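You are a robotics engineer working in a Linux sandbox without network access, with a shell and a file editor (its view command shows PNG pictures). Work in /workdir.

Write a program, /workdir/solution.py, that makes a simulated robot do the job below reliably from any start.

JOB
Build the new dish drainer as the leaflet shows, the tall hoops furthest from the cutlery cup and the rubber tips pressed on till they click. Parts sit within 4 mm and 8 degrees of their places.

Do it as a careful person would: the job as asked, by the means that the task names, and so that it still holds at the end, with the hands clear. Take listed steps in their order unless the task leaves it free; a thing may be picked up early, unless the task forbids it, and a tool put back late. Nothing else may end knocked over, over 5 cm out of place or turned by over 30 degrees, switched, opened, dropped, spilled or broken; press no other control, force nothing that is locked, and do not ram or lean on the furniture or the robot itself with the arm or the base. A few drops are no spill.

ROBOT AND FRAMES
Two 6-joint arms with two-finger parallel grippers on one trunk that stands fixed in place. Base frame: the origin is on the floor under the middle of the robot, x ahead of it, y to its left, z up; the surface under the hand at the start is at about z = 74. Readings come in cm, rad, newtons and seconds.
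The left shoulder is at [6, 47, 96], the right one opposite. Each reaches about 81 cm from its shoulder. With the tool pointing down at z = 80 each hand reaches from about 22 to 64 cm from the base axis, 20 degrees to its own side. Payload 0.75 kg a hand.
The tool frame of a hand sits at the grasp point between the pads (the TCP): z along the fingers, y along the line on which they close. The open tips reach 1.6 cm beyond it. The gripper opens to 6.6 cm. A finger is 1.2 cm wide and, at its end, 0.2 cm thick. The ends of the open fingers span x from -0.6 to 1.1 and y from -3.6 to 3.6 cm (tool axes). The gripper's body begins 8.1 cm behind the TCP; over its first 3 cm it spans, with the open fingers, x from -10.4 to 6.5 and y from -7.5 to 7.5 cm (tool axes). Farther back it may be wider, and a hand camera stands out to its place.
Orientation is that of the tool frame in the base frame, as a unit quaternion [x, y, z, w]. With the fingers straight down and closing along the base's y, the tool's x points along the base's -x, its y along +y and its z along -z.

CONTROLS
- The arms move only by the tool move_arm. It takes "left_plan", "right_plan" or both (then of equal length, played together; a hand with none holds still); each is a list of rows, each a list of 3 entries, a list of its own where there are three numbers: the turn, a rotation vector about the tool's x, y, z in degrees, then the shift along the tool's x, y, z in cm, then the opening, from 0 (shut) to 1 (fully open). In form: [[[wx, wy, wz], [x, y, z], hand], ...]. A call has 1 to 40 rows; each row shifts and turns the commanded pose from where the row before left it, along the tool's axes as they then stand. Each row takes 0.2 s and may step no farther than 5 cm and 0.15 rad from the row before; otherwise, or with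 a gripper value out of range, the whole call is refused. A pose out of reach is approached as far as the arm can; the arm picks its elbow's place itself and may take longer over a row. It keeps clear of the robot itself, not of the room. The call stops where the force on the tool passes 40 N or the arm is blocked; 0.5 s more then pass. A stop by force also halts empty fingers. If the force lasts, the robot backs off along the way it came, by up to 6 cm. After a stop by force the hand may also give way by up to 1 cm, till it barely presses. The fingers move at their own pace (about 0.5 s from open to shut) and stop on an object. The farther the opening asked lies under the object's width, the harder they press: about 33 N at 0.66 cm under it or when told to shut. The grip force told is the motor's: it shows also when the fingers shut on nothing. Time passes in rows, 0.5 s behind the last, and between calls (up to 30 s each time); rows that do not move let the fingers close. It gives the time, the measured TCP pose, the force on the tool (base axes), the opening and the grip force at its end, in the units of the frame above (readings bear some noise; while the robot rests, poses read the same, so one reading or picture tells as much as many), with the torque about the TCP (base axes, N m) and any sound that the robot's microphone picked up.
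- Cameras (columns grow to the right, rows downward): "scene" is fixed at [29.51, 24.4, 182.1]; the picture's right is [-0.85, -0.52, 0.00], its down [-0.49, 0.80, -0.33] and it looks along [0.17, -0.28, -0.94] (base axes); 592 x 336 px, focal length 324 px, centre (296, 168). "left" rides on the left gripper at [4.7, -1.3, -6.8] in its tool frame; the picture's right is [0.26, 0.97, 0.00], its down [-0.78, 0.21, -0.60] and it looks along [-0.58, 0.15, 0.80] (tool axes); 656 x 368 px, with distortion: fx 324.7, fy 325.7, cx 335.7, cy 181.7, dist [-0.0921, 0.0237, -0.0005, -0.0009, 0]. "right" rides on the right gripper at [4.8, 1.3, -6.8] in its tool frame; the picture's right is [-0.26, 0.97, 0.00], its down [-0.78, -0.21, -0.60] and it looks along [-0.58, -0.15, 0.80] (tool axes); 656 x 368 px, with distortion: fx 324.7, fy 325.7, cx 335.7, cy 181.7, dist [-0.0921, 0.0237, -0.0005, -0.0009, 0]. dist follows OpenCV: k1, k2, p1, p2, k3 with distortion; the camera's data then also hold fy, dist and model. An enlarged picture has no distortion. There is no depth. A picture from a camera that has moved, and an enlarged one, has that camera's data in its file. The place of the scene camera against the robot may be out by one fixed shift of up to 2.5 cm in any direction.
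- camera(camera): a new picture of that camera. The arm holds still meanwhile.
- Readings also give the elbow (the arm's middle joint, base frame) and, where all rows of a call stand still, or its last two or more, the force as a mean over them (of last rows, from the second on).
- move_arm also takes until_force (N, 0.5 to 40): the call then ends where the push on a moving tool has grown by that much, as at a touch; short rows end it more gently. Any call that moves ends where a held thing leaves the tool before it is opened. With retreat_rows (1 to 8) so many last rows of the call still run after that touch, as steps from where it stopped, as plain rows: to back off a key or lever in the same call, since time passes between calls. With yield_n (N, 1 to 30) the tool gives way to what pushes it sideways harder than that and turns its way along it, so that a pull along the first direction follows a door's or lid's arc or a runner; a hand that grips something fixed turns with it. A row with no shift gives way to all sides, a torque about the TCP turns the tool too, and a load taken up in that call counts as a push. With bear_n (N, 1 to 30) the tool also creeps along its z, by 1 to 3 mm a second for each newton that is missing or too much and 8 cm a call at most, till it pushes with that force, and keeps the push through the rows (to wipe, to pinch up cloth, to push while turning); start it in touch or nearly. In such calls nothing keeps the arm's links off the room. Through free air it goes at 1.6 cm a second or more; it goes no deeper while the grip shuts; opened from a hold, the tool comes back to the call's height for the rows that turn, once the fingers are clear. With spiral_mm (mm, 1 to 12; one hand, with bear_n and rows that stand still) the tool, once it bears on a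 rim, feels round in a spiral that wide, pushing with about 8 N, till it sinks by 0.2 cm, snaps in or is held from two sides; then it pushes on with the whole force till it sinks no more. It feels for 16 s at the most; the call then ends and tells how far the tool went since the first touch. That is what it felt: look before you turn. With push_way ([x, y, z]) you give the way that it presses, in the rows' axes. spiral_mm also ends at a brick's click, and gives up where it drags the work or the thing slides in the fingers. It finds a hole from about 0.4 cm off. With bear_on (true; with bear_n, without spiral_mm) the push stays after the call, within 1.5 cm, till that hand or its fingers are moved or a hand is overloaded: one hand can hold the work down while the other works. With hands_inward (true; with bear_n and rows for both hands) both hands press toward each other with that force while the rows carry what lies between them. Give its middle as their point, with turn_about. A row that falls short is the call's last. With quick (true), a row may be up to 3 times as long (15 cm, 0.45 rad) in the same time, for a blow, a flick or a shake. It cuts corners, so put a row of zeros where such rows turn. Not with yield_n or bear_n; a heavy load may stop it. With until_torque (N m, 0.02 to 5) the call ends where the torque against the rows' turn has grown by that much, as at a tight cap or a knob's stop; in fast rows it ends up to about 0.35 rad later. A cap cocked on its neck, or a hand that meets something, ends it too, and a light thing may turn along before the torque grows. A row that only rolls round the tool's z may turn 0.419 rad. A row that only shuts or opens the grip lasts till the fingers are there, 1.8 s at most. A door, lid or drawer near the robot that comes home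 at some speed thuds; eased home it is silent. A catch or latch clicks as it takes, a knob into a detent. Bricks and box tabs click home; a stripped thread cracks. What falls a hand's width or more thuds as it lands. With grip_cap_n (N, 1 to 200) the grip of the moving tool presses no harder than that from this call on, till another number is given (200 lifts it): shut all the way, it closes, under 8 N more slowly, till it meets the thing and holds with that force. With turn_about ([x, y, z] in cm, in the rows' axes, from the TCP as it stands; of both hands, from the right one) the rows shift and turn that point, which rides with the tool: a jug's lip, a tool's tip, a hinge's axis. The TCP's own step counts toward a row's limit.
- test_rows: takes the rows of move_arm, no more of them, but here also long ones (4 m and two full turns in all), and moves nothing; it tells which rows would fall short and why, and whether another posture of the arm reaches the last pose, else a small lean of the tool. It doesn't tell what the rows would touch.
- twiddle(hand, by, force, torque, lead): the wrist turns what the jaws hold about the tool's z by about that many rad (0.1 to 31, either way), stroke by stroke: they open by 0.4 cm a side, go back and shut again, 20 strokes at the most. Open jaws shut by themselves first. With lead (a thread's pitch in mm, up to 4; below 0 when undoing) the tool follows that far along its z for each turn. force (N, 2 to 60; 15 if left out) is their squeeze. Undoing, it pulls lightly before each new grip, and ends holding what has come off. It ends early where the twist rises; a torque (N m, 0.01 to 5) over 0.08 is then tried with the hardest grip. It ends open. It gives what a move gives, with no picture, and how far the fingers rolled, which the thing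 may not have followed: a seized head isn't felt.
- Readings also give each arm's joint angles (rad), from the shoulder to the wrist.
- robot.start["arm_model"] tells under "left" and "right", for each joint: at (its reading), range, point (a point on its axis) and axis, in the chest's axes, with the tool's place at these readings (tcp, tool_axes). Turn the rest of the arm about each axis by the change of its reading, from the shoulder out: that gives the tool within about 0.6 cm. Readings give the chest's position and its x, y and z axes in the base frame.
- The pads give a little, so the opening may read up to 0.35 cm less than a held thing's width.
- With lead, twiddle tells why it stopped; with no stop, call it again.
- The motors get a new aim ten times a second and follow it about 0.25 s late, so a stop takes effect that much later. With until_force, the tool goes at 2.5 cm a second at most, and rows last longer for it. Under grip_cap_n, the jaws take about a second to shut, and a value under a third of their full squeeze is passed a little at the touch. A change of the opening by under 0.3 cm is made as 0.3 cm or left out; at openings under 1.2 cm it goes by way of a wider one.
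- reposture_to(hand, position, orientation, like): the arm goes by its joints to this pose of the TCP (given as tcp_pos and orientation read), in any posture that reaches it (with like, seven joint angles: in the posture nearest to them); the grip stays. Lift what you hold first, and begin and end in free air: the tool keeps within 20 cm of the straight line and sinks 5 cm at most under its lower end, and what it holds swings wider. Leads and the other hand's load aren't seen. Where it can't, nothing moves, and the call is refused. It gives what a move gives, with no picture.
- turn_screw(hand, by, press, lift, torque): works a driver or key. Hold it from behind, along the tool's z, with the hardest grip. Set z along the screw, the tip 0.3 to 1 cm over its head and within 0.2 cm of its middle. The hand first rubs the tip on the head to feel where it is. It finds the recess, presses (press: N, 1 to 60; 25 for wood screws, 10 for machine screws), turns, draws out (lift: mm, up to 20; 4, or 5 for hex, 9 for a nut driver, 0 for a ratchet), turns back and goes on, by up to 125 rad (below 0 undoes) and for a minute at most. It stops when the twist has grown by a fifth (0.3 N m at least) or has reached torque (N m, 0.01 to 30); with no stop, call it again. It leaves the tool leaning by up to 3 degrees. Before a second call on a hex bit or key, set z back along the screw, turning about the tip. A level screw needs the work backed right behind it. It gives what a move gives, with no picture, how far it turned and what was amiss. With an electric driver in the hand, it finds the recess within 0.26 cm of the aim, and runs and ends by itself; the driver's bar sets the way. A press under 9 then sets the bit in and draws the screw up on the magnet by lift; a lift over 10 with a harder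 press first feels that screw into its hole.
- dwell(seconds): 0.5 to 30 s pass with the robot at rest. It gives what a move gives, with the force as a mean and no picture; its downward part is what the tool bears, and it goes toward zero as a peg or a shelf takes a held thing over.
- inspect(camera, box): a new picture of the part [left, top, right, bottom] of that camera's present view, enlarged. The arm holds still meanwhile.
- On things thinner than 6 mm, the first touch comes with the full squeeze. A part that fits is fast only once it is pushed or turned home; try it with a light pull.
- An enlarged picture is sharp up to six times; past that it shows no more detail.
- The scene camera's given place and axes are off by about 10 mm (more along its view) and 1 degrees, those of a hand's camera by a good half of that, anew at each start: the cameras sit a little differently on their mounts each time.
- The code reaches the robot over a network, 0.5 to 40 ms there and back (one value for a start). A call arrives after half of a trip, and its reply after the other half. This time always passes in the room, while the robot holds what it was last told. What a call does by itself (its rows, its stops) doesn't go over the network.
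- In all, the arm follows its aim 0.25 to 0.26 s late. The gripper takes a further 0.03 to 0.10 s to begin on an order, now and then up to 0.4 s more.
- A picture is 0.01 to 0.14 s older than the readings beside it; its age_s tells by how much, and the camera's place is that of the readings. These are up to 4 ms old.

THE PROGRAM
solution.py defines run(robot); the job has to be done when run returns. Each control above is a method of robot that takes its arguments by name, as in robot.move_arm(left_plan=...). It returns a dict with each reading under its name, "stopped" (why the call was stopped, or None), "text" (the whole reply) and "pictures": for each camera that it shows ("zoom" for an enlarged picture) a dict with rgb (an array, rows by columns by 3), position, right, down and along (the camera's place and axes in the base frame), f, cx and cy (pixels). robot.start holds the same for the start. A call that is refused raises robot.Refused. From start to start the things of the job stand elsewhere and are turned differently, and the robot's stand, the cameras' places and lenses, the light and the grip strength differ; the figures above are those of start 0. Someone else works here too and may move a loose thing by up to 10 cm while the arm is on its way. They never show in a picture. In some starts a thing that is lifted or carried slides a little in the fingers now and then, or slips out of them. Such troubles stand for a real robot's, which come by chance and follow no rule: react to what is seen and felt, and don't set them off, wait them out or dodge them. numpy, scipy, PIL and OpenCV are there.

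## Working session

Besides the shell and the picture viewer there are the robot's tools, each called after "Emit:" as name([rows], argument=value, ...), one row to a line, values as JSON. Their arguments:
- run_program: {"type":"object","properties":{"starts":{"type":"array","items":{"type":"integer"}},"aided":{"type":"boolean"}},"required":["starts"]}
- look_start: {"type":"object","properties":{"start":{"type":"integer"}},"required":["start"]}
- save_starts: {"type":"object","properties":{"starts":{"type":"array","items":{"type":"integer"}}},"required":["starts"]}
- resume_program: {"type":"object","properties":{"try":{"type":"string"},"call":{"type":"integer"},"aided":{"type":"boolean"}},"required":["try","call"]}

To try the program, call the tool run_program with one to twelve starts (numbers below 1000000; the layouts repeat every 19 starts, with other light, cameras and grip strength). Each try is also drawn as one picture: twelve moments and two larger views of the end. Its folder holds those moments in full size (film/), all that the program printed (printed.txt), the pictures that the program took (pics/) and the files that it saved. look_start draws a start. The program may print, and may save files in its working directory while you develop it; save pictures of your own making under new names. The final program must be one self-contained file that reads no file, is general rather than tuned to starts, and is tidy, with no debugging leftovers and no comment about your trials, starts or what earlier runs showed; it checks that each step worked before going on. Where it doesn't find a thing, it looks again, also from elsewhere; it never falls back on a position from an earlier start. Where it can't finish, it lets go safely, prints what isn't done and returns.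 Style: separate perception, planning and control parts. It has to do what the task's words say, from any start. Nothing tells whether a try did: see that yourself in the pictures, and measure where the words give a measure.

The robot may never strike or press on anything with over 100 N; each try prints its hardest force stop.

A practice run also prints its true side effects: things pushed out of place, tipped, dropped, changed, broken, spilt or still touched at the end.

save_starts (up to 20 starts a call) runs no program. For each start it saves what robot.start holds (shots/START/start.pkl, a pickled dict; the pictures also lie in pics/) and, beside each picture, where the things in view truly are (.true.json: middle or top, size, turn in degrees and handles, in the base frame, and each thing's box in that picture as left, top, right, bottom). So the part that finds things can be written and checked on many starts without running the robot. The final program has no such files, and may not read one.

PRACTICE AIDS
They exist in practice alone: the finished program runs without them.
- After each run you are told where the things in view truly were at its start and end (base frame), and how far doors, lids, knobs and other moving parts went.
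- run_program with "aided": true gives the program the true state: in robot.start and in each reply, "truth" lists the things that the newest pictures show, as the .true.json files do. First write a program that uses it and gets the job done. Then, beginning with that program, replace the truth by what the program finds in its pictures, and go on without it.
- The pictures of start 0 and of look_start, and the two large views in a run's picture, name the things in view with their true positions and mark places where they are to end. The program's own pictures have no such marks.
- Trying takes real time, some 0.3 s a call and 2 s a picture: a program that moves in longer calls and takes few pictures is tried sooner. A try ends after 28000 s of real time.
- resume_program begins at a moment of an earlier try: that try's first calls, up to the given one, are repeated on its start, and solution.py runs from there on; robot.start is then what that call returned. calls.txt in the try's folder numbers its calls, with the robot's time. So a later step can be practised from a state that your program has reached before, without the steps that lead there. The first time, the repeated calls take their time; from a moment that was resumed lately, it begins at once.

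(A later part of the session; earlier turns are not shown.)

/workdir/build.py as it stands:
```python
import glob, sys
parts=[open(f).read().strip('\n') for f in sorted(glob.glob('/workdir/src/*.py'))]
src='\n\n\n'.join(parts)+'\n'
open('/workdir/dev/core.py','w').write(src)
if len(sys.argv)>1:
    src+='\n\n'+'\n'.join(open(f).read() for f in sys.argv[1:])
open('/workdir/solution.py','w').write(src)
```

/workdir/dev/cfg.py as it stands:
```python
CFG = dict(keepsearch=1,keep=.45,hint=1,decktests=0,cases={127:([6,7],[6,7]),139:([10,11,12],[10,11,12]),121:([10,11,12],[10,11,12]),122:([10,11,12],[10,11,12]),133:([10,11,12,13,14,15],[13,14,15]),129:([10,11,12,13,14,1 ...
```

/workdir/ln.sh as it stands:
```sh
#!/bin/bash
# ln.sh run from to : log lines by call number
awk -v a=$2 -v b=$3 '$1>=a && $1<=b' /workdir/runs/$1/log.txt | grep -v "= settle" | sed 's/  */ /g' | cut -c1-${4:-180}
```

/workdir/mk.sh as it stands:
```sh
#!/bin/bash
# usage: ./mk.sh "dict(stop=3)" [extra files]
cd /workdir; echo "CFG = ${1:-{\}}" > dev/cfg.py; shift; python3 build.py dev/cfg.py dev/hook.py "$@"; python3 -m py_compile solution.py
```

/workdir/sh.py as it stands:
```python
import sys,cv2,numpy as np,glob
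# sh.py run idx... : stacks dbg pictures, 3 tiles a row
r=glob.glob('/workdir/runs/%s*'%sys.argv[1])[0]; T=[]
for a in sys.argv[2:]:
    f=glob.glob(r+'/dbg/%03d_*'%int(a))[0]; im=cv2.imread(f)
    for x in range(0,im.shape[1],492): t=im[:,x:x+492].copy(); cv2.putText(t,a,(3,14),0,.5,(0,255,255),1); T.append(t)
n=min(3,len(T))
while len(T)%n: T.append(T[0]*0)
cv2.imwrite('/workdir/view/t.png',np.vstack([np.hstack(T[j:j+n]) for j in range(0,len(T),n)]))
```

```bash
cd /workdir; cat src/90_job.py
```

```text
# ======================================================================================
# The job
# ======================================================================================
class Job:
    """Fills the seats one by one, and puts right what goes wrong on the way."""

    PATIENCE = 20

    def __init__(self, robot):
        self.world = World(both_arms(robot))
        self.mover = Mover(self.world)
        self.inspector = Inspector(self.world, self.mover)
        self.handler = Handler(self.world, self.mover, self.inspector)
        self.seats = leaflet_steps()
        self.failures = (Trouble, robot.Refused, np.linalg.LinAlgError)

    def missing(self):
        wanted = collections.Counter(seat.kind for seat in self.seats)
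        return wanted - collections.Counter(part.kind for part in self.world.parts)

    def free_arms(self):
        return [arm for arm in self.world.arms.values() if not self.world.held_by(arm)]

    def nearest_arm(self, place):
        return min(self.free_arms(), key=lambda arm: np.linalg.norm(arm.chain.shoulder - place))

    def look_over(self, middle, reach, kinds, upright):
        """Takes the missing parts of these kinds that are within reach of middle into the world."""
        world = self.world
        arms = [self.nearest_arm(np.r_[middle, world.table])] if abs(middle[1]) > 12 else self.free_arms()
        search = self.inspector.seek(arms, np.r_[middle - reach, world.table], np.r_[middle + reach, world.table + 14])
        for kind in kinds if search else []:
            if count := self.missing()[kind]:
                world.parts += [Part(world, kind, frame) for frame in search.find(kind, count, world.things(), upright)]

    def survey(self, hint=None):
        """Finds all missing parts: on their trays, round the hinted place, or anywhere on the table."""
        world, known = self.world, list(self.world.parts)
        for wider in (0, 4, 8):
            for place, kinds in TRAYS:
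                if sum(self.missing()[kind] for kind in kinds) > (hint is not None and not wider):
                    self.look_over(apply(world.leaflet, [*place, 0])[:2], np.array([20, 17]) + wider, kinds, True)
            if self.missing() and hint is not None:
                self.look_over(hint[:2], np.array([13, 13]) + wider, self.missing(), False)
        for place in itertools.product((0, -25, 25, -48, 48), (-8, 12)):
            if self.missing():
                self.look_over(apply(world.leaflet, [*place, 0])[:2], np.array([17, 17]), self.missing(), False)
        if self.missing():
            raise Trouble("not found: " + ", ".join(kind.name for kind in self.missing()))
        world.surveyed = True
        for part in world.parts:
            if part not in known and (part.kind is TIP and hint is not None or part.kind is POST and fallen(part.pose)):
                self.inspector.which_way_round(self.nearest_arm(part.pose[:3, 3]), part)

    def find_anew(self, part):
        """Searches for a lost part. If no hand had it, its neighbours may have been moved as well."""
        world, hint = self.world, apply(part.pose, part.body.middle)
        gone = [other for other in world.parts if other is part or other.carrier is part
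                or not (part.holder or part.placed or other.holder or other.placed)]
        world.parts = [other for other in world.parts if other not in gone]
        for seat in self.seats:
            seat.part = None if seat.part in gone else seat.part
        try:
            self.clear_hands()
        finally:
            world.surveyed = False
        self.take_stock(hint)

    def take_stock(self, hint=None):
        self.clear_hands()
        self.inspector.deck(self.nearest_arm(self.world.deck[:3, 3]))
        self.survey(hint)

    def clear_hands(self):
        for arm in self.world.arms.values():
            if not self.world.held_by(arm) and arm.jaws == 0:
                arm.set_jaws(arm.opening + 1.25)
            self.mover.withdraw(arm)

    def recover(self, part, lost):
        """After a mishap with this part: gets the hands clear and finds out where the part is."""
        part.mishaps += 1
        if part.holder:
            part.holder.feel()
            if part.holder.emptied:
                return self.find_anew(part)
            if lost and not self.inspector.near_hand(part):
                self.handler.put_away(part)
        if lost and not part.holder:
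            return self.find_anew(part)
        self.clear_hands()
        if not part.holder:
            self.inspector.at_rest(self.nearest_arm(part.pose[:3, 3]), part)

    def seated(self, seat):
        """Whether the seat's part sits as it should."""
        part = seat.part
        if part.kind is TIP or seat.base and not seat.base.part:
            return True
        error = inverse(self.world.seat_pose(seat)) @ part.pose
        turn = abs(wrapped(heading(error), np.pi)) if part.kind.turns == 2 else 0
        steepest = 0.05 if part.body.hollow else min(0.39 / part.body.middle[2], 0.115)
        return np.hypot(*error[:2, 3]) < 0.55 and -0.6 < error[2, 3] < 0.34 and turn < 0.1 and lean(error) < steepest

    def choose(self, seat):
        """The part to go on with, and the best plan for it. A part in a hand comes first, then a stray one in reach."""
        world, best = self.world, NO_PLAN
        loose = [part for part in world.parts if part.kind is seat.kind and not part.placed]
        loose = sorted([part for part in loose if part.holder] or loose, key=lambda part: part.pose[0, 3])
        strays = [part for part in loose if fallen(part.pose) or abs(apply(inverse(world.deck), part.pose[:3, 3])[0]) < 18]
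        chosen = min(strays or loose, key=lambda part: part.mishaps)
        for candidates in (strays, [part for part in loose if part not in strays]):
            for part in [] if best.way else candidates:
                plan = Planner(world, part, world.seat_pose(seat)).plan(best.cost - 0.3)
                if plan.cost < best.cost - 0.3:
                    best, chosen = plan, part
        return chosen, best

    def advance(self, seat, part, plan):
        """Does the next step toward filling a seat."""
        if not plan.way:
            if part.holder:
                self.handler.put_away(part)
            raise Trouble(f"no way was found to bring the {part.kind.name} to its place")
        if not part.holder:
            self.handler.pick(part, plan.first)
        elif plan.way == "pass":
            self.handler.hand_over(part, plan.second)
        elif plan.way == "rest":
            self.handler.set_down(part, plan.second)
        else:
            self.handler.insert(part, seat, plan.second)

    def attempt(self, action, part=None):
        """Does something, with this part or with none, and recovers if it goes wrong."""
        for _ in range(4):
            try:
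                return action()
            except self.failures as trouble:
                print(f"Looking again, as {trouble}.")
                lost = isinstance(trouble, Lost) and trouble.part in self.world.parts
                part = trouble.part if lost else part
                action = functools.partial(self.recover, part, lost) if part in self.world.parts else self.take_stock
        raise Trouble("one mishap followed another")

    def empty_seat(self):
        """The seat to fill next: the first empty one that suits what a hand holds. A part that sits badly counts as loose."""
        for seat in self.seats:
            if seat.part and not self.seated(seat):
                print(f"The {seat.kind.name} does not sit right.")
                seat.part.pass_to(None)
                seat.part.mishaps += 1
                seat.part = None
        held = [part.kind for part in self.world.parts if part.holder]
        empty = [seat for seat in self.seats if not seat.part and (not seat.base or seat.base.part)]
        return min(empty, key=lambda seat: seat.kind not in held, default=None)

    def overreach(self, seat):
        """How far to draw the deck in, if this seat is far for the right hand. It always stays near its first place."""
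        world = self.world
        beyond = np.linalg.norm(world.seat_pose(seat)[:2, 3] - world.arms["right"].chain.shoulder[:2]) - 65.5
        allowed = 3.5 - gap(world.deck, world.leaflet)[0]
        return min(beyond + 2, allowed) if beyond > 0 and allowed > 1 and len(self.free_arms()) == 2 else 0

    def draw_near(self, distance):
        self.handler.draw_deck(hold_on_deck(self.world, self.world.arms["right"]), distance)

    def build(self):
        steps = collections.Counter()
        while seat := self.empty_seat():
            steps[seat] += 1
            if steps[seat] > self.PATIENCE:
                raise Trouble(f"the {seat.kind.name} would not go in")
            if spare := next((part for part in self.world.parts if part.holder and part.kind is not seat.kind), None):
                self.attempt(functools.partial(self.handler.put_away, spare), spare)
                continue
            if self.missing():
                self.attempt(self.survey)
            part, plan = self.choose(seat)
            too_far = seat.kind is DISH or not (plan.way or fallen(part.pose))
            if too_far and steps[seat] % 4 and (distance := self.overreach(seat)):
                self.attempt(functools.partial(self.draw_near, distance))
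            else:
                self.attempt(functools.partial(self.advance, seat, part, plan), part)

    def check(self):
        """Looks at all parts once more, and tells whether they sit as they should."""
        for part in self.inspector.overview([seat.part for seat in self.seats]):
            self.inspector.at_rest(self.nearest_arm(part.pose[:3, 3]), part)
        return not self.empty_seat()

    def complete(self):
        for _ in range(4):
            self.build()
            if self.attempt(self.check):
                return
        raise Trouble("not all parts stay in their places")

    def park(self):
        for arm in self.world.arms.values():
            self.mover.park(arm)

    def leave(self):
        """Puts down what the hands hold, and takes them out of the way."""
        for arm in self.world.arms.values():
            with contextlib.suppress(*self.failures):
                if part := self.world.held_by(arm):
                    self.handler.put_away(part)
            with contextlib.suppress(*self.failures):
                self.mover.park(arm)

    def run(self):
        try:
            self.park()
            self.inspector.calibrate()
            self.complete()
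            print("The drainer is built.")
        except self.failures as trouble:
            undone = collections.Counter(seat.kind.name for seat in self.seats if not seat.part)
            print(f"Gave up: {trouble}. Not put in:", ", ".join(f"{name} ({count})" for name, count in undone.items()))
        finally:
            self.leave()


def run(robot):
    Job(robot).run()
```

```bash
cd /workdir; cat src/70_arm.py src/72_mover.py
```

```text
# ======================================================================================
# Control: one arm
# ======================================================================================
NO_FORCE = np.zeros(3)


class Arm:
    """Drives one arm by its joints, making up for their sag and friction."""

    SAG = np.array([0, 0.015, 0.010, 0.011, 0.007, 0])
    FRICTION = np.array([0.0045, 0.001, 0.0072, 0.0028, 0.0016, 0.0055])
    LOADED_FRICTION = np.array([0, 0.0095, 0, 0, 0, 0])
    STIFFNESS = 100 * np.array([120, 225, 200, 45, 70, 10])

    def __init__(self, robot, hand):
        self.robot, self.hand, self.partner = robot, hand, None
        self.chain = Chain(hand, robot.start)
        self.camera = HandCamera(robot, hand, self.chain)
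        self.read(robot.start)
        self.trim, self.way = np.zeros(6), np.zeros(6)
        self.aim, self.jaws, self.in_step = self.q, 1.0, False
        self.gripped, self.snaps = 0.0, 0

    def read(self, reply):
        """Takes the readings of both arms, since the idle one creeps."""
        self.reply = reply
        for arm in filter(None, (self, self.partner)):
            arm.q, arm.opening = joint_reading(reply, arm.hand, arm.chain), reply[arm.hand + "_opening"]

    @property
    def tool(self):
        return self.chain.tool(self.q)

    @property
    def emptied(self):
        """Whether what the jaws had gripped has gone."""
        return self.opening < 0.4 * self.gripped

    def shape(self, q=None, opening=None):
        return arm_things(self.hand, self.chain, self.q if q is None else q, self.opening if opening is None else opening)

    def _aim_for(self, q, force=NO_FORCE):
        """The command that brings the joints to q, each coming the way it last went. If the tool is held up there, the soft
        joints are bent so that it presses with this force."""
        load = self.chain.load(q)
        bend = force @ self.chain.jacobian(q)[:3] / self.STIFFNESS
        return q - self.SAG * load + self.way * (self.FRICTION + self.LOADED_FRICTION * abs(load)) + self.trim + bend

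    def _rows(self, aim, pace):
        """Rows that take the command to these joint angles."""
        count = 1
        while True:
            poses = [self.chain.forward(self.aim + (aim - self.aim) * k / count) for k in range(count + 1)]
            steps = [inverse(a) @ b for a, b in zip(poses, poses[1:])]
            worst = max(np.max(np.divide(gap(np.eye(4), step), (4.8, 0.145))) for step in steps) / pace
            if worst <= 1:
                self.aim = aim
                return [[np.degrees(rotation_vector(step[:3, :3])).tolist(), step[:3, 3].tolist(), self.jaws]
                        for step in steps]
            count = max(count + 1, int(count * worst))

    def _still(self, count):
        return [[[0, 0, 0], [0, 0, 0], self.jaws]] * count

    def _play(self, rows):
        for first in range(0, len(rows), 40):
            self.read(self.robot.move_arm(**{self.hand + "_plan": rows[first:first + 40]}))
            self.snaps += any(line.startswith("heard") and ("snap" in line or "click" in line)
                              for line in self.reply["text"].splitlines())
            if self.reply["stopped"] or "out of reach" in self.reply["text"]:
                self.way[:], self.aim, self.in_step = 0, self.q, False
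                if self.reply["stopped"]:
                    raise Trouble(f"the {self.hand} arm was stopped: {self.reply['stopped']}")
                raise OutOfReach(f"the {self.hand} arm fell short")
            if self.emptied:
                raise Trouble(f"the {self.hand} hand has lost what it held")

    def synchronise(self):
        """Makes the robot's command the same as the one kept here. Needs free air."""
        self.trim[:] = 0
        self.aim = self._aim_for(self.q)
        tool = self.chain.forward(self.aim)
        try:
            self.read(self.robot.reposture_to(hand=self.hand, position=tool[:3, 3].tolist(),
                                              orientation=Rotation.from_matrix(tool[:3, :3]).as_quat().tolist(),
                                              like=np.insert(self.aim, 2, 0).tolist()))
            self.in_step = True
        except self.robot.Refused:
            self.aim = self.q

    def follow(self, path, pace=1.0, pause=0, learn=0.0, force=NO_FORCE):
        """Goes through these joint readings, with pause rows of rest at each."""
        rows, last = [], self.q
        for q in path:
            self.way = np.clip((q - last) / 0.0015, -1, 1)
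            rows += self._rows(self._aim_for(q, force), pace) + self._still(pause)
            last = q
        self._play(rows)
        self.trim = np.clip(self.trim + learn * (last - self.q), -0.02, 0.02)

    def glide(self, tool, speed=6.0, force=NO_FORCE):
        """Goes to this pose along a straight line."""
        start = self.tool
        count = int(max(np.divide(gap(start, tool), (1.0, 0.08)))) + 1
        path = self.chain.reach(np.array([between(start, tool, (k + 1) / count) for k in range(count)]))
        if self.chain.room(path).min() < min(self.chain.room(self.q) - 0.02, -0.12) or abs(np.diff([self.q, *path], axis=0)).max() > 1:
            raise OutOfReach(f"the {self.hand} arm cannot go straight there")
        self.follow(path, speed / 24, force=force)

    def miss(self, tool, points):
        """By how much these points of the tool would have to move for it to be at this pose."""
        return apply(tool, points) - apply(self.tool, points)

    def settle(self, tool, points, tolerance, tries=6):
        """Brings these points of the tool within tolerance of their places. Gives the miss that is left."""
        for attempt in range(tries + 1):
            miss = np.linalg.norm(self.miss(tool, points) * (1, 1, 0.4), axis=1).max()
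            if miss < tolerance or attempt == tries:
                return miss
            self.follow([self.chain.reach(tool)], learn=0.5)

    def bear(self, q, force, direction=-Z):
        """Makes the tool, held up at readings q, press in this direction with this force."""
        self._play(self._rows(self._aim_for(q, force * direction), 0.15))

    def relax(self):
        """Takes the strain out of the joints, so that the tool neither presses nor creeps."""
        self.way[:] = 0
        self.bear(self.q, 0)

    def set_jaws(self, opening):
        """Opens or shuts the jaws to this width."""
        jaws = float(np.clip(opening / FULL_OPENING, 0, 1))
        if jaws != self.jaws:
            self.jaws, self.gripped = jaws, 0.0
            self._play(self._still(1))

    def grip(self):
        """Shuts the jaws, and gives the width at which they stop."""
        self.set_jaws(0)
        self.gripped = self.opening
        return self.gripped

    def feel(self):
        """Stands still for a moment, so that the jaws follow what they hold."""
        self.read(self.robot.dwell(seconds=1.0))


def both_arms(robot):
    arms = {hand: Arm(robot, hand) for hand in HANDS}
    for hand, arm in arms.items():
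        arm.partner = arms[OTHER[hand]]
    return arms
# ======================================================================================
# Control: moving through free air
# ======================================================================================
class Mover:
    """Takes the arms from place to place, clear of the things and of each other."""

    def __init__(self, world):
        self.world = world

    def withdraw(self, arm):
        """Takes an arm out from among the things: an empty hand first back along its fingers, then up and inward."""
        space = Space(self.world, arm)
        inward = unit(Z + unit(arm.chain.shoulder - arm.tool[:3, 3]))
        ways = [(0.9, -arm.tool[:3, 2], STAND_OFF)] * (not self.world.held_by(arm)) + [(0.8 * ROOMY, Z, 17), (0.9, inward, 10)]
        for wanted, direction, most in ways:
            if space.clearance(arm.q, arm.opening) < wanted:
                with contextlib.suppress(OutOfReach):
                    arm.glide(space.way_out(arm.tool, direction, arm.opening, most=most), 7)

    def disentangle(self, arm):
        """Draws a held part away from things that it lies against or under, whichever way gains the most room."""
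        space, ways = Space(self.world, arm), list(itertools.product(np.radians(range(0, 360, 30)), (1.65, 2.4)))
        for _ in range(3):
            if space.clearance(arm.q, arm.opening) < 0.5:
                ends = [space.way_out(arm.tool, bearing(*way), arm.opening, most=12) for way in ways]
                arm.glide(max(ends, key=lambda tool: space.clearance(arm.chain.reach(tool), arm.opening)), 4)
                self.withdraw(arm)

    def travel(self, arm, q):
        """Goes to these readings. Tells whether there was a way."""
        if not arm.in_step:
            arm.synchronise()
        path = Route(Space(self.world, arm), arm.q, q, arm.opening).waypoints()
        if path is not None and abs(q - arm.q).max() > 0.002:
            arm.trim *= 0.3
            arm.follow(path, 0.7 if self.world.held_by(arm) else 1.0, pause=1, learn=0.5)
            arm.in_step &= bool(abs(arm.q - q).max() < 0.03)
        return path is not None

    def park(self, arm):
        """Takes an arm up and to its own side."""
        self.withdraw(arm)
        for x, y, z in [(30, 40, 34), (24, 46, 38), (38, 34, 38)]:
            if self.travel(arm, arm.chain.reach(pose(axes(-Z, Y), [x, -y * SIDE[arm.hand], self.world.table + z]))):
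                return
        raise Trouble(f"the {arm.hand} arm finds no way aside")

    def make_room(self, arm, tools):
        """Takes the other arm aside if it is idle and would be near this one at any of these poses."""
        other, things = arm.partner, [*self.world.parts, DECK]
        near, alone = Space(self.world, arm, things), Space(self.world, arm, things, [])
        postures = [] if self.world.held_by(other) else arm.chain.reach(np.array(tools))
        if any(near.clearance(q, arm.opening) < alone.clearance(q, arm.opening) for q in postures):
            self.park(other)

    def bring(self, arm, tool, onward=()):
        """Goes to this pose; the other arm makes room for that, and for going on to the onward poses."""
        other, q = arm.partner, arm.chain.reach(tool)
        self.withdraw(arm)
        self.make_room(arm, [tool, *onward])
        for aside in [other] * (not self.world.held_by(other)) + [arm]:
            if self.travel(arm, q):
                return
            self.park(aside)
        if not self.travel(arm, q):
            raise Trouble(f"the {arm.hand} arm finds no free way")
```

```bash
cd /workdir; cat src/54_grasps.py src/56_plan.py
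```

```text
# ======================================================================================
# Planning: grasps
# ======================================================================================
STAND_OFF = 4.5


class Grasp:
    """A tool pose in a part's frame. Risk rates how surely it holds, skew how badly it suits putting the part in."""

    def __init__(self, kind, frame, width, risk=0.0, skew=0.0):
        self.kind, self.frame, self.width, self.risk, self.skew = kind, frame, width, risk, skew
        self.opening = min(width + 1.25, FULL_OPENING)

    def moved(self, frame):
        """The same grasp, taken as sound, at another pose in the part's frame."""
        grasp = Grasp(self.kind, frame, self.width, self.risk, self.skew)
        grasp.fits = True
        return grasp

    def hand(self, hand, back=0.0):
        frame = backed(self.frame, back)
        return [(palm_body(hand), frame), (finger_body(self.opening), frame)]

    def fits(self):
        """Whether the open hand gets there without touching the part."""
        return all(body.clearance(frame, self.kind.body.cloud, 1.0) > 0.25
                   for hand, back in [("left", 0), ("right", 0), ("left", STAND_OFF / 2)] for body, frame in self.hand(hand, back))


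def pinches(kind, point, outward, along, width, pitches, leans=(0,), risk=0.0, depths=(0.4, 1.0)):
    """Grasps of this point that come from outward, leaned about along and pitched toward it by these degrees."""
    for leaned, pitch, flip, depth in itertools.product(np.radians(leans), np.radians(pitches), (1, -1), depths):
        closing = cross(along, outward)
        turn = rotation(along * leaned) @ rotation(-closing * pitch) @ axes(-outward, flip * closing)
        slant = np.arccos(np.clip(-turn[2, 2], -1, 1))
        yield Grasp(kind, pose(turn, point) @ pose(None, [-0.15, 0, -depth]), width, risk + 0.5 * (depth - 0.4),
                    0.6 * slant ** 2 + 3 * turn[2, 1] ** 2 + 0.12 * np.hypot(*point[:2]))


@functools.cache
def grasps(kind):
    """All grasps of a kind of part, but for those that its turns give."""
    top, wire, wide = kind.body.high[2], 0.55, range(-60, 61, 15)
    leans, flat = (-30, -15, 0, 15, 30), (-90, -60, 60, 90)
    if kind in (TALL_HOOP, LOW_HOOP):
        bar, slope = top - wire / 2, unit([1, 0, 1])
        sites = [([x, 0, bar], Z, X, wire, wide, leans) for x in (0, 1.2, 2.3)]
        sites += [([2.5, 0, bar - 2] + 2 * slope, slope, cross(Y, slope), wire, range(-45, 46, 15), (0,), 0.2),
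                  ([4.5, 0, bar - 3], X, Z, wire, range(-45, 46, 15), (0,), 0.3)]
        sites += [(*site, wire, (-40, -20, 0, 20, 40), flat, 0.5, (1.4,)) for site in [([0, 0, bar], Z, X), ([4.5, 0, bar - 3.5], X, Z)]]
    elif kind is HANDLE:
        sites = [([x, 0, top - 0.8], Z, X, 1.6, wide, leans) for x in (0, 1.6, 3.1)]
        sites += [([x, 0, top - 0.8], Z, X, 1.6, (-40, -20, 0, 20, 40), flat, 0.3, (1.1,)) for x in (0, 2.5)]
    elif kind is POST:
        sites = [([0, 0, z], X, Z, 1.36, range(-45, 91, 15), (0,), 0.0, (0.4, 1.15)) for z in (10.2, 8.5, 6.3, 3.8)]
    elif kind is TIP:
        sites = [([0, 0, 1.15], X, Z, 1.86, range(-60, 91, 10), (0,), 0.0, (0.9, 1.15))]
    elif kind is LEDGE:
        sites = [([0, 0, top], Z, X, 0.33, range(-45, 46, 15), (0,), 0.0, (0.85,))]
    elif kind is DIVIDER:
        sites = [([x, 0, top - 0.9], Z, X, 0.36, range(-75, 76, 15)) for x in (0, 0.8)]
        sites += [([1.5, 0, z], X, Z, 0.36, range(-45, 46, 15), (0,), 0.2) for z in (2.0, 5.5)]
        sites += [([0, 0, z], Y, Z, 4.8, range(-45, 46, 15), (0,), 0.6, (1.5,)) for z in (3.0, 5.0)]
    else:
        x, y, z = kind.body.high - [0.15, 0.15, 0.6]
        fine, depths = range(-60, 61, 5 if kind is DISH else 15), (1.2,) if kind is DISH else (0.3, 1.0)
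        sites = [([share * x, 0, z], Z, X, 2 * y + 0.3, fine, (0,), 0.0, depths) for share in (0, 0.3, 0.6)]
        sites += [([x, share * y, z], Z, Y, 0.3, fine, (0,), 0.3, depths) for share in (-0.55, 0, 0.55)]
        sites += [([share * x, y, z], Z, X, 0.3, fine, (0,), 0.3, depths) for share in (-0.55, 0, 0.55)]
    return [grasp for site in sites for grasp in pinches(kind, *site)]


@functools.cache
def grasps_when_fallen(kind):
    """All grasps of a kind of part, with those that suit it when it lies on its side or upside down."""
    top, slight, flat = kind.body.high[2], (-40, -20, 0, 20, 40), [*range(-135, -44, 15), *range(45, 136, 15)]
    if kind in (TALL_HOOP, LOW_HOOP):
        places = [([x, 0, top - 0.275], Z, X) for x in (0, 2)] + [([4.5, 0, z], X, Z) for z in (1.2, top - 2.8)]
        sites = [(*place, 0.55, slight, flat, 0.5, (1.4,)) for place in places]
    elif kind is HANDLE:
        sites = [([x, 0, top - 0.8], Z, X, 1.6, slight, flat, 0.3, (1.1,)) for x in (0, 3)]
        sites += [([5.5, 0, 1.5], X, Z, 0.55, slight, flat, 0.8, (1.4,))]
    elif kind is POST:
        sites = [([0, 0, z], X, Z, 1.36, range(-60, 61, 15), (0,), 0.2, (1.35,)) for z in (10.2, 8.5, 6.3, 3.8, 1.2)]
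    elif kind is TIP:
        sites = [([0, 0, 1.0], X, Z, 1.86, range(-90, 91, 10), (0,), 0.2, (1.15, 1.35))]
    elif kind is DIVIDER:
        sites = [([0, 0, z], Y, Z, 4.8, range(-30, 31, 15), (0,), 0.7, (1.55,)) for z in (1.2, 7.0)]
    else:
        length, width = 2 * kind.body.high[:2]
        sites = [([x, 0, 0.8], -Z, X, width, range(-45, 46, 15), (0,), 0.5, (0.6,)) for x in (0, length / 3)]
        sites += [([length / 2 - 0.8, 0, top / 2], X, Z, width, range(-45, 46, 15), (0,), 0.5, (0.6,))]
    return grasps(kind) + [grasp for site in sites for grasp in pinches(kind, *site)]


def turns(kind):
    return np.array([pose(rot_z(2 * np.pi * k / kind.turns)) for k in range(kind.turns)])


def hands_apart(first, second, hand):
    """How far two hands stay from each other while a part goes from the first grasp, of this hand, to the second."""
    least = 1.5
    for back, other_back in [(0, 0), (0, STAND_OFF / 2), (STAND_OFF / 2, 0), (0, STAND_OFF), (STAND_OFF, 0)]:
        for (body, frame), extra in zip(first.hand(hand, back), (0.6, 0.0)):
            points = np.vstack([apply(at, other.cloud) for other, at in second.hand(OTHER[hand], other_back)])
            least = body.clearance(frame, points, least + extra) - extra
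            if least < 0:
                return least
    return least


# An arm with a grasp on a part that has the pose frame.
Hold = collections.namedtuple("Hold", "cost arm grasp frame")


class Stances:
    """The ways in which one arm can grip a part at one pose, or let it go there. Slack is granted to a grasp once taken."""

    def __init__(self, space, choices, frame, slack=0.0):
        kind, chain, self.tightest = choices[0].kind, space.arm.chain, 0.15 - slack
        self.space, self.choices, self.frames, self.holds = space, choices, frame @ turns(kind), {}
        tools = self.frames @ np.array([grasp.frame for grasp in choices])[:, None]
        stops = np.array([tools] * 6)
        for stop, (back, rise) in zip(stops, [(0, 0), (0.5, 0), (1, 0), (0, 3), (0, kind.depth + 6), (1, 5)]):
            stop[..., :3, 3] += rise * Z - back * STAND_OFF * tools[..., :3, 2]
        self.postures = chain.reach(stops)
        room = chain.room(self.postures).min(axis=0)
        lowest = (tools[..., 2, :3] @ finger_body(2.0).corners.T).min(axis=-1) + tools[..., 2, 3]
        usable = ((room > 0.01 - 0.15 * slack) & (abs(self.postures - self.postures[0]).max(axis=(0, -1)) < 0.9 + slack)
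                  & (lowest > apply(frame, kind.body.corners)[:, 2].min() - 0.1 - 2 * slack))
        self.strain = np.where(usable, 3 * np.maximum(0.25 - room, 0) + 0.06 * self.postures[0, ..., 3] ** 2, np.inf)
        self.least = self.strain.min(axis=1)

    def hold(self, index):
        """The best hold with this one of the grasps; its cost is infinite if there is none."""
        if index not in self.holds:
            grasp = self.choices[index]
            best = Hold(np.inf, self.space.arm, grasp, None)
            for turn in np.argsort(self.strain[index]):
                if self.strain[index, turn] > best.cost - 0.2 or np.isinf(self.strain[index, turn]) or not grasp.fits:
                    break
                clearance = 0.9
                for q in self.postures[:4, index, turn]:
                    clearance = self.space.clearance(q, grasp.opening, clearance) if clearance > self.tightest else -1.0
                cost = self.strain[index, turn] + 4 * (0.9 - clearance) ** 2
                if clearance > self.tightest and cost < best.cost:
                    best = Hold(cost, self.space.arm, grasp, self.frames[turn])
            self.holds[index] = best
        return self.holds[index]


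class InAir:
    """Like Stances, for a part in the air: there the arm is free to use any of these grasps."""

    def __init__(self, arm, choices, frame=None):
        self.arm, self.choices, self.frame, self.least = arm, choices, frame, np.zeros(len(choices))

    def hold(self, index):
        return Hold(0.0 if self.choices[index].fits else np.inf, self.arm, self.choices[index], self.frame)
# ======================================================================================
# Planning: how a part gets to its place
# ======================================================================================
# A part is held by first, and goes to second by this way: "insert", "rest" or "pass".
Plan = collections.namedtuple("Plan", "cost first way second")
NO_PLAN = Plan(np.inf, None, None, None)


def cheapest(plans):
    return min(plans, key=lambda plan: plan.cost, default=NO_PLAN)


def hold_on_deck(world, arm):
    """The best hold of this arm on the deck's ledge."""
    stances = Stances(Space(world, arm, others=[]), grasps(LEDGE), world.deck @ LEDGE_PLACE)
    hold = min(map(stances.hold, range(len(stances.choices))), key=lambda hold: hold.cost + hold.grasp.skew)
    if hold.frame is None:
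        raise Trouble("the deck cannot be reached")
    return hold


class Planner:
    """Plans the way of one part to a pose: in one hand, from hand to hand, or by a rest on the table."""

    PASS_COST, REST_COST = 1.6, 2.5

    def __init__(self, world, part, goal, hold=None):
        self.world, self.part, self.goal, self.kind = world, part, goal, part.kind
        self.spaces = {hand: Space(world, arm, [part], [], loaded=False) for hand, arm in world.arms.items()}
        self.all = grasps(part.kind)
        if part.holder and not hold:
            hold = Hold(0.0, part.holder, part.grasp.moved(inverse(part.relative)), part.pose)
        self.starts = {hold.arm.hand: InAir(hold.arm, [hold.grasp], hold.frame)} if hold else self._stances(part.pose)

    def _ratings(self, choices, share):
        """The costs of these grasps, with this share of their skew. After mishaps, other grasps get their chance."""
        chance = np.random.default_rng(self.part.mishaps).uniform(0, max(self.part.mishaps - 1, 0), len(choices))
        return np.array([grasp.risk + share * grasp.skew for grasp in choices]) + chance * (len(choices) > 1)

    def _stances(self, frame):
        choices = grasps_when_fallen(self.kind) if fallen(frame) else self.all
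        return {hand: Stances(space, choices, frame, 0.1 * fallen(frame)) for hand, space in self.spaces.items()}

    def _carry(self, starts, frame, way):
        """The best plan that takes the part to frame in one hand."""
        best = NO_PLAN
        for hand, firsts in starts.items():
            seconds = Stances(self.spaces[hand], firsts.choices, frame, 0.15 if self.part.holder else 0.0)
            extras = self._ratings(firsts.choices, 1)
            bounds = extras + firsts.least + seconds.least
            for index in np.argsort(bounds):
                if bounds[index] >= best.cost - 0.1:
                    break
                second = seconds.hold(index)
                if extras[index] + second.cost < best.cost:
                    first = firsts.hold(index)
                    best = cheapest([best, Plan(extras[index] + first.cost + second.cost, first, way, second)])
        return best

    def meeting(self, first, second):
        """A pose of the part in the air at which the arms of these two holds can both grip it, or None."""
        holds = (first, second)
        a, b = (hold.grasp.frame for hold in holds)
        own = pose(axes(a[:3, 2] + b[:3, 2] + 1e-3 * a[:3, 0], a[:3, 2] - b[:3, 2]), (a[:3, 3] + b[:3, 3]) / 2)
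        frames = np.array([pose(rot_z(yaw) @ rot_x(roll) @ axes(bearing(0, tilt), Y * SIDE[first.arm.hand]), [x, 0, 0])
                           for yaw in (-0.4, 0, 0.4) for roll in (-0.4, 0, 0.4) for tilt in np.arange(-0.6, 2.0, 0.3)
                           for x in self.world.leaflet[0, 3] - np.array([12, 6, 0])]) @ inverse(own)
        frames[:, 2, 3] += self.world.table + 23
        postures = [hold.arm.chain.reach(frames @ np.array([hold.grasp.frame, backed(hold.grasp.frame, 9)])[:, None])
                    for hold in holds]
        room = np.min([hold.arm.chain.room(qs).min(axis=0) for hold, qs in zip(holds, postures)], axis=0)
        costs = sum(0.1 * qs[0, :, 3] ** 2 + 0.02 * qs[0, :, 5] ** 2 for qs in postures) - 2 * np.minimum(room, 0.45)
        for k in [k for k in np.argsort(costs) if room[k] > 0.08][:25]:
            stands = [(qs[0, k], hold.grasp.opening) for hold, qs in zip(holds, postures)]
            if all(self.spaces[hold.arm.hand].roomy(*stand) for hold, stand in zip(holds, stands)):
                if Space(self.world, second.arm, self.world.parts, first.arm.shape(*stands[0])).clearance(*stands[1]) > 0.3:
                    return frames[k]
        return None

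    def _pairs(self, firsts, seconds, extras):
        """Pairs of holds whose hands come from different sides, each with its cost so far; roughly the cheapest first."""
        own, first_extras = np.array([grasp.frame for grasp in firsts.choices])[:, None, None], self._ratings(firsts.choices, 0.1)
        frames = turns(self.kind)[::max(1, self.kind.turns // 12)] @ np.array([grasp.frame for grasp in self.all])[:, None]
        spread = np.arccos(np.clip(np.sum(frames[..., :3, 2] * own[..., :3, 2], axis=-1), -1, 1))
        apart = np.linalg.norm(frames[..., :3, 3] - own[..., :3, 3], axis=-1) * np.sin(spread / 2)
        costs = self.PASS_COST + first_extras[:, None, None] + extras[:, None] + 0.8 * np.maximum(1.3 - spread, 0)
        bounds = np.where((spread > 0.7) & (apart > 1.5), costs + firsts.least[:, None, None] + seconds.least[:, None], np.inf)
        order = np.argsort(bounds, axis=None)[:np.isfinite(bounds).sum()]
        for i, k, turn in zip(*np.unravel_index(order, bounds.shape)):
            second = seconds.hold(k)
            if np.isfinite(second.cost) and np.isfinite((first := firsts.hold(i)).cost):
                yield (bounds[i, k, turn], costs[i, k, turn] + first.cost + second.cost,
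                       first, second._replace(grasp=second.grasp.moved(frames[k, turn])))

    def _pass(self, firsts, seconds, extras, limit):
        """The best plan that costs less than limit and passes the part from one hand to the other."""
        best, patience = NO_PLAN._replace(cost=limit), 6000
        for bound, cost, first, second in self._pairs(firsts, seconds, extras):
            if bound >= best.cost - 0.2 or patience < 0:
                break
            if cost < best.cost - 0.1:
                clearance = hands_apart(first.grasp, second.grasp, first.arm.hand)
                cost, patience = cost + 1.5 * (1.5 - clearance) ** 2, patience - (8 if best.way else 1)
                if clearance > 0.5 and cost < best.cost:
                    frame, patience = self.meeting(first, second), patience - 20
                    best = best if frame is None else Plan(cost, first, "pass", second._replace(frame=frame))
        return best if best.way else NO_PLAN

    def _passes(self, limit):
        for hand, firsts in self.starts.items():
            yield self._pass(firsts, Stances(self.spaces[OTHER[hand]], self.all, self.goal), self._ratings(self.all, 1), limit)

    def _relays(self):
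        """Plans that pass the part to the other hand, only to take it back with a better grasp."""
        random = np.random.default_rng(0)
        for _, (hand, firsts) in itertools.product(range(6), self.starts.items()):
            extras = self._ratings(self.all, 0) + random.exponential(20, len(self.all))
            there = self._pass(firsts, InAir(self.world.arms[OTHER[hand]], self.all), extras, np.inf)
            if there.way and (back := Planner(self.world, self.part, self.goal, there.second).plan(roundabout=False)).way:
                yield there._replace(cost=there.cost + back.cost)

    def _set_downs(self, turn, room=19.0):
        """Plans that set the part down, so turned against the deck, on the free table in front of that."""
        world, corners = self.world, self.kind.body.corners @ turn.T
        low, high = corners.min(axis=0), corners.max(axis=0)
        for u, v in sorted(itertools.product((0, -5, 5, -10, 10), (2.5, 4)), key=lambda spot: abs(spot[0]) - spot[1]):
            spot = world.deck @ pose(turn, [u - (low[0] + high[0]) / 2, -12 - v - high[1], -low[2]])
            outline = apply(spot, self.kind.body.box)
            if outline[:, 0].min() > world.leaflet[0, 3] - room and all(
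                    body.clearance(frame, outline, 9) > 2.3 for body, frame in world.things([self.part])):
                if (down := self._carry(self.starts, spot, "rest")).way:
                    yield down

    def _rests(self):
        """Plans that stand the part on the table, where a hand can take it on."""
        for down in self._set_downs(np.eye(3)):
            if (on := self._carry(self._stances(down.second.frame), self.goal, "insert")).way:
                yield down._replace(cost=self.REST_COST + down.cost + on.cost)

    def _layings(self):
        """Plans that lay a fallen part on its side, at a place and in a direction from which it can be taken on."""
        for yaw, side in itertools.product(np.radians(range(0, 360, 45)), (rot_x(np.pi / 2), rot_y(np.pi / 2))):
            if self.kind.body.hollow or side[0, 0] > 0.5:
                for down in itertools.islice(self._set_downs(rot_z(yaw) @ side), 0, None, 3):
                    on = copy.copy(self)
                    on.starts = self._stances(down.second.frame)
                    if (onward := on.plan(roundabout=False)).way:
                        yield down._replace(cost=self.REST_COST + down.cost + onward.cost)

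    def way_down(self):
        """The plan that gets a held part out of the hand: back to where it was taken from, or onto the table, either as it
        rests best or as it hangs from a hand that points down."""
        if (back := self._carry(self.starts, self.part.home, "rest")).way:
            return back
        rests = [np.eye(3)] if self.kind.stands else [rot_x(np.pi / 2), rot_x(-np.pi / 2)]
        hanging = [rot_y(pitch) @ axes(-Z, Y) @ self.part.relative[:3, :3] for pitch in (0, 0.5, -0.5)]
        yaws = [rot_z(yaw) for yaw in np.radians([0, 180, 90, 270, 45, 135, 225, 315])]
        return next((down for turn in rests + hanging for yaw in yaws for down in self._set_downs(yaw @ turn, 20.7)), NO_PLAN)

    def plan(self, limit=np.inf, roundabout=True):
        """The best plan, if it costs less than limit. Roundabout ways are sought only where there is no other."""
        best = self._carry(self.starts, self.goal, "insert")
        if self.kind is not TIP and min(best.cost, limit) > self.PASS_COST + 0.5:
            best = cheapest([best, *self._passes(min(best.cost, limit))])
        if self.kind.stands and min(best.cost, limit) > self.REST_COST + 1.5:
            best = cheapest([best, *itertools.islice(self._rests(), 2)])
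        if roundabout and np.isinf(min(best.cost, limit)):
            best = next(itertools.chain(self._relays() if self.kind is not TIP else (),
                                        self._layings() if fallen(self.part.pose) else ()), NO_PLAN)
        return best
```

```bash
cd /workdir; ./ln.sh 048_start133 325 347 220; ls runs 2>/dev/null | tail -3; ls -d */048_start133 048_start133 2>/dev/null
```

```text
 325 657 = measure right -> fit q0.80 n110 v2 d0.045 step [-1.1 -0.2 -0. ] [ 0.03 0.02 -0.1 ] 025_measure
 325 657 = at_rest tip[40.25 -29.54 76.11 h-118 l88.6] -> 
 325 657 PRINT WAY tip [40.30 -29.44 76.08 h-119 l88.4] -> [41.49 -28.02 76.18 h-122 l92.3] 0.80 1.09 026_way
 325 657 = choose seat tip -> tip[41.49 -28.02 76.18 h-122 l92.3] plan 4.2 r(0.7,0.0,1.3 p70 l0 c1.7) insert r(0.7,0.0,1.3 p70 l0 c0.9) 
 325 657 > pick tip[41.49 -28.02 76.18 h-122 l92.3] r(0.7,0.0,1.3 p70 l0 c1.7)
 329 671 = glance tip[41.48 -28.02 76.17 h145 l92.5] -> True fit q1.11 n52 v1 d0.060 step [-0. 0.1 0.1] [-0.01 -0.02 0. ] 027_glance
 331 674 X pick the fingers did not get round the tip 
 331 674 PRINT Looking again, as the fingers did not get round the tip.
 331 674 > recover tip[41.48 -28.02 76.17 h145 l92.5] False
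 337 682 = measure right -> fit q1.14 n110 v2 d0.035 step [ 0.3 -0.2 0. ] [-0.06 0. 0. ] 028_measure
 337 682 = at_rest tip[41.50 -28.04 76.12 h145 l92.5] -> 
 337 682 = choose seat tip -> tip[41.50 -28.04 76.12 h145 l92.5] plan 4.4 r(0.7,0.0,1.3 p70 l0 c1.9) insert r(0.7,0.0,1.3 p70 l0 c0.9) 
 337 682 > pick tip[41.50 -28.04 76.12 h145 l92.5] r(0.7,0.0,1.3 p70 l0 c1.9)
 341 692 = glance tip[41.51 -28.04 76.13 h145 l92.7] -> True fit q1.14 n52 v1 d0.059 step [-0. 0.1 0.2] [0.01 0.01 0.01] 029_glance
 345 697 !! move_arm stopped in row 6 (right hand): the force on the tool passed its limit at 40 N (the readings are from after the stop); the commanded pose is now the measured one stopped in row 6 (right hand): the for
 345 697 FOLLOW FAILED right from [ 0.73 0.32 2.4 -1.79 0.46 -1.64] aim [ 0.73 0.31 2.4 -1.78 0.46 -1.66] path [[0.72, 0.36, 2.38, -1.84, 0.46, -1.6], [0.69, 0.42, 2.35, -1.93, 0.45, -1.53]] 3 at [ 0.7 0.4 2.35 -1.93 0.4
 345 697 X pick the right arm was stopped: stopped in row 6 (right hand): the force on the tool passed its limit at 40 N (the readings are from after the stop); the commanded pose is now the measured one 
 345 697 PRINT Looking again, as the right arm was stopped: stopped in row 6 (right hand): the force on the tool passed its limit at 40 N (the readings are from after the stop); the commanded pose is now the measured one
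 345 697 > recover tip[41.51 -28.04 76.13 h145 l92.7] False
048_start133
048_start137
048_start139
runs/048_start133
```

```bash
cd /workdir; ls runs/048_start133/dbg | sed -n 20,34p; python3 sh.py 048_start133 25 27 29; ls runs/048_start133 runs/048_start133/film
```

```text
020_measure.jpg
021_measure.jpg
022_glance.jpg
023_measure.jpg
024_find.jpg
025_measure.jpg
026_way.jpg
027_glance.jpg
028_measure.jpg
029_glance.jpg
030_measure.jpg
031_glance.jpg
032_measure.jpg
033_glance.jpg
034_measure.jpg
runs/048_start133:
calls.txt
dbg
film
film.png
log.txt
moves.pkl
pics
printed.txt
search_024.pkl
solution.py
state
way_002.pkl
way_004.pkl
way_006.pkl
way_026.pkl

runs/048_start133/film:
00_0s.png
01_38s.png
02_85s.png
03_137s.png
04_208s.png
05_302s.png
06_419s.png
07_579s.png
08_804s.png
09_946s.png
10_1111s.png
11_1250s.png
```

View /workdir/view/t.png

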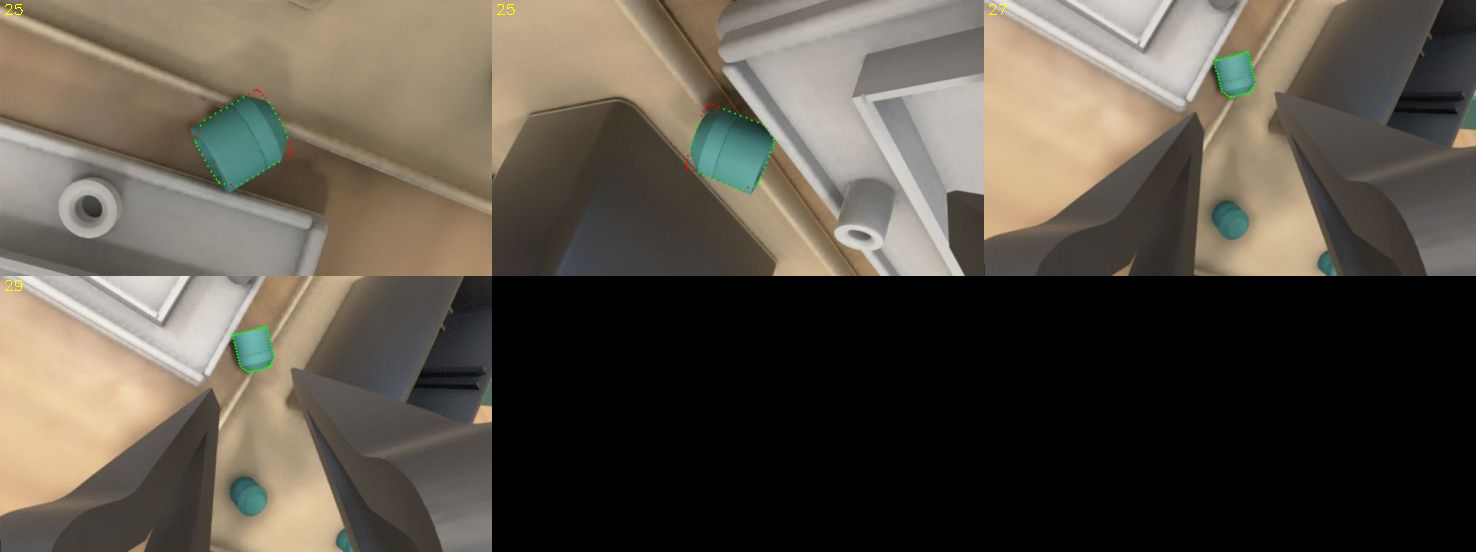

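```bash
cd /workdir; cp -r src src_bak_049; ./mk.sh "dict(keepsearch=1,keep=.45,slow=1)"; tail -5 solution.py | cut -c1-150; grep -c s_drop solution.py
```

```text
    except _Stop: pass
    except Exception:
        LOG(traceback.format_exc()); _print(traceback.format_exc()[-300:])
    pickle.dump(_L.get('moves'), open('moves.pkl', 'wb'))
    import resource; LOG('END real %.0f cpu %.0f mb %.0f' % (time.time() - _L['t0'], time.process_time(), resource.getrusage(0).ru_maxrss / 1024))
0
```

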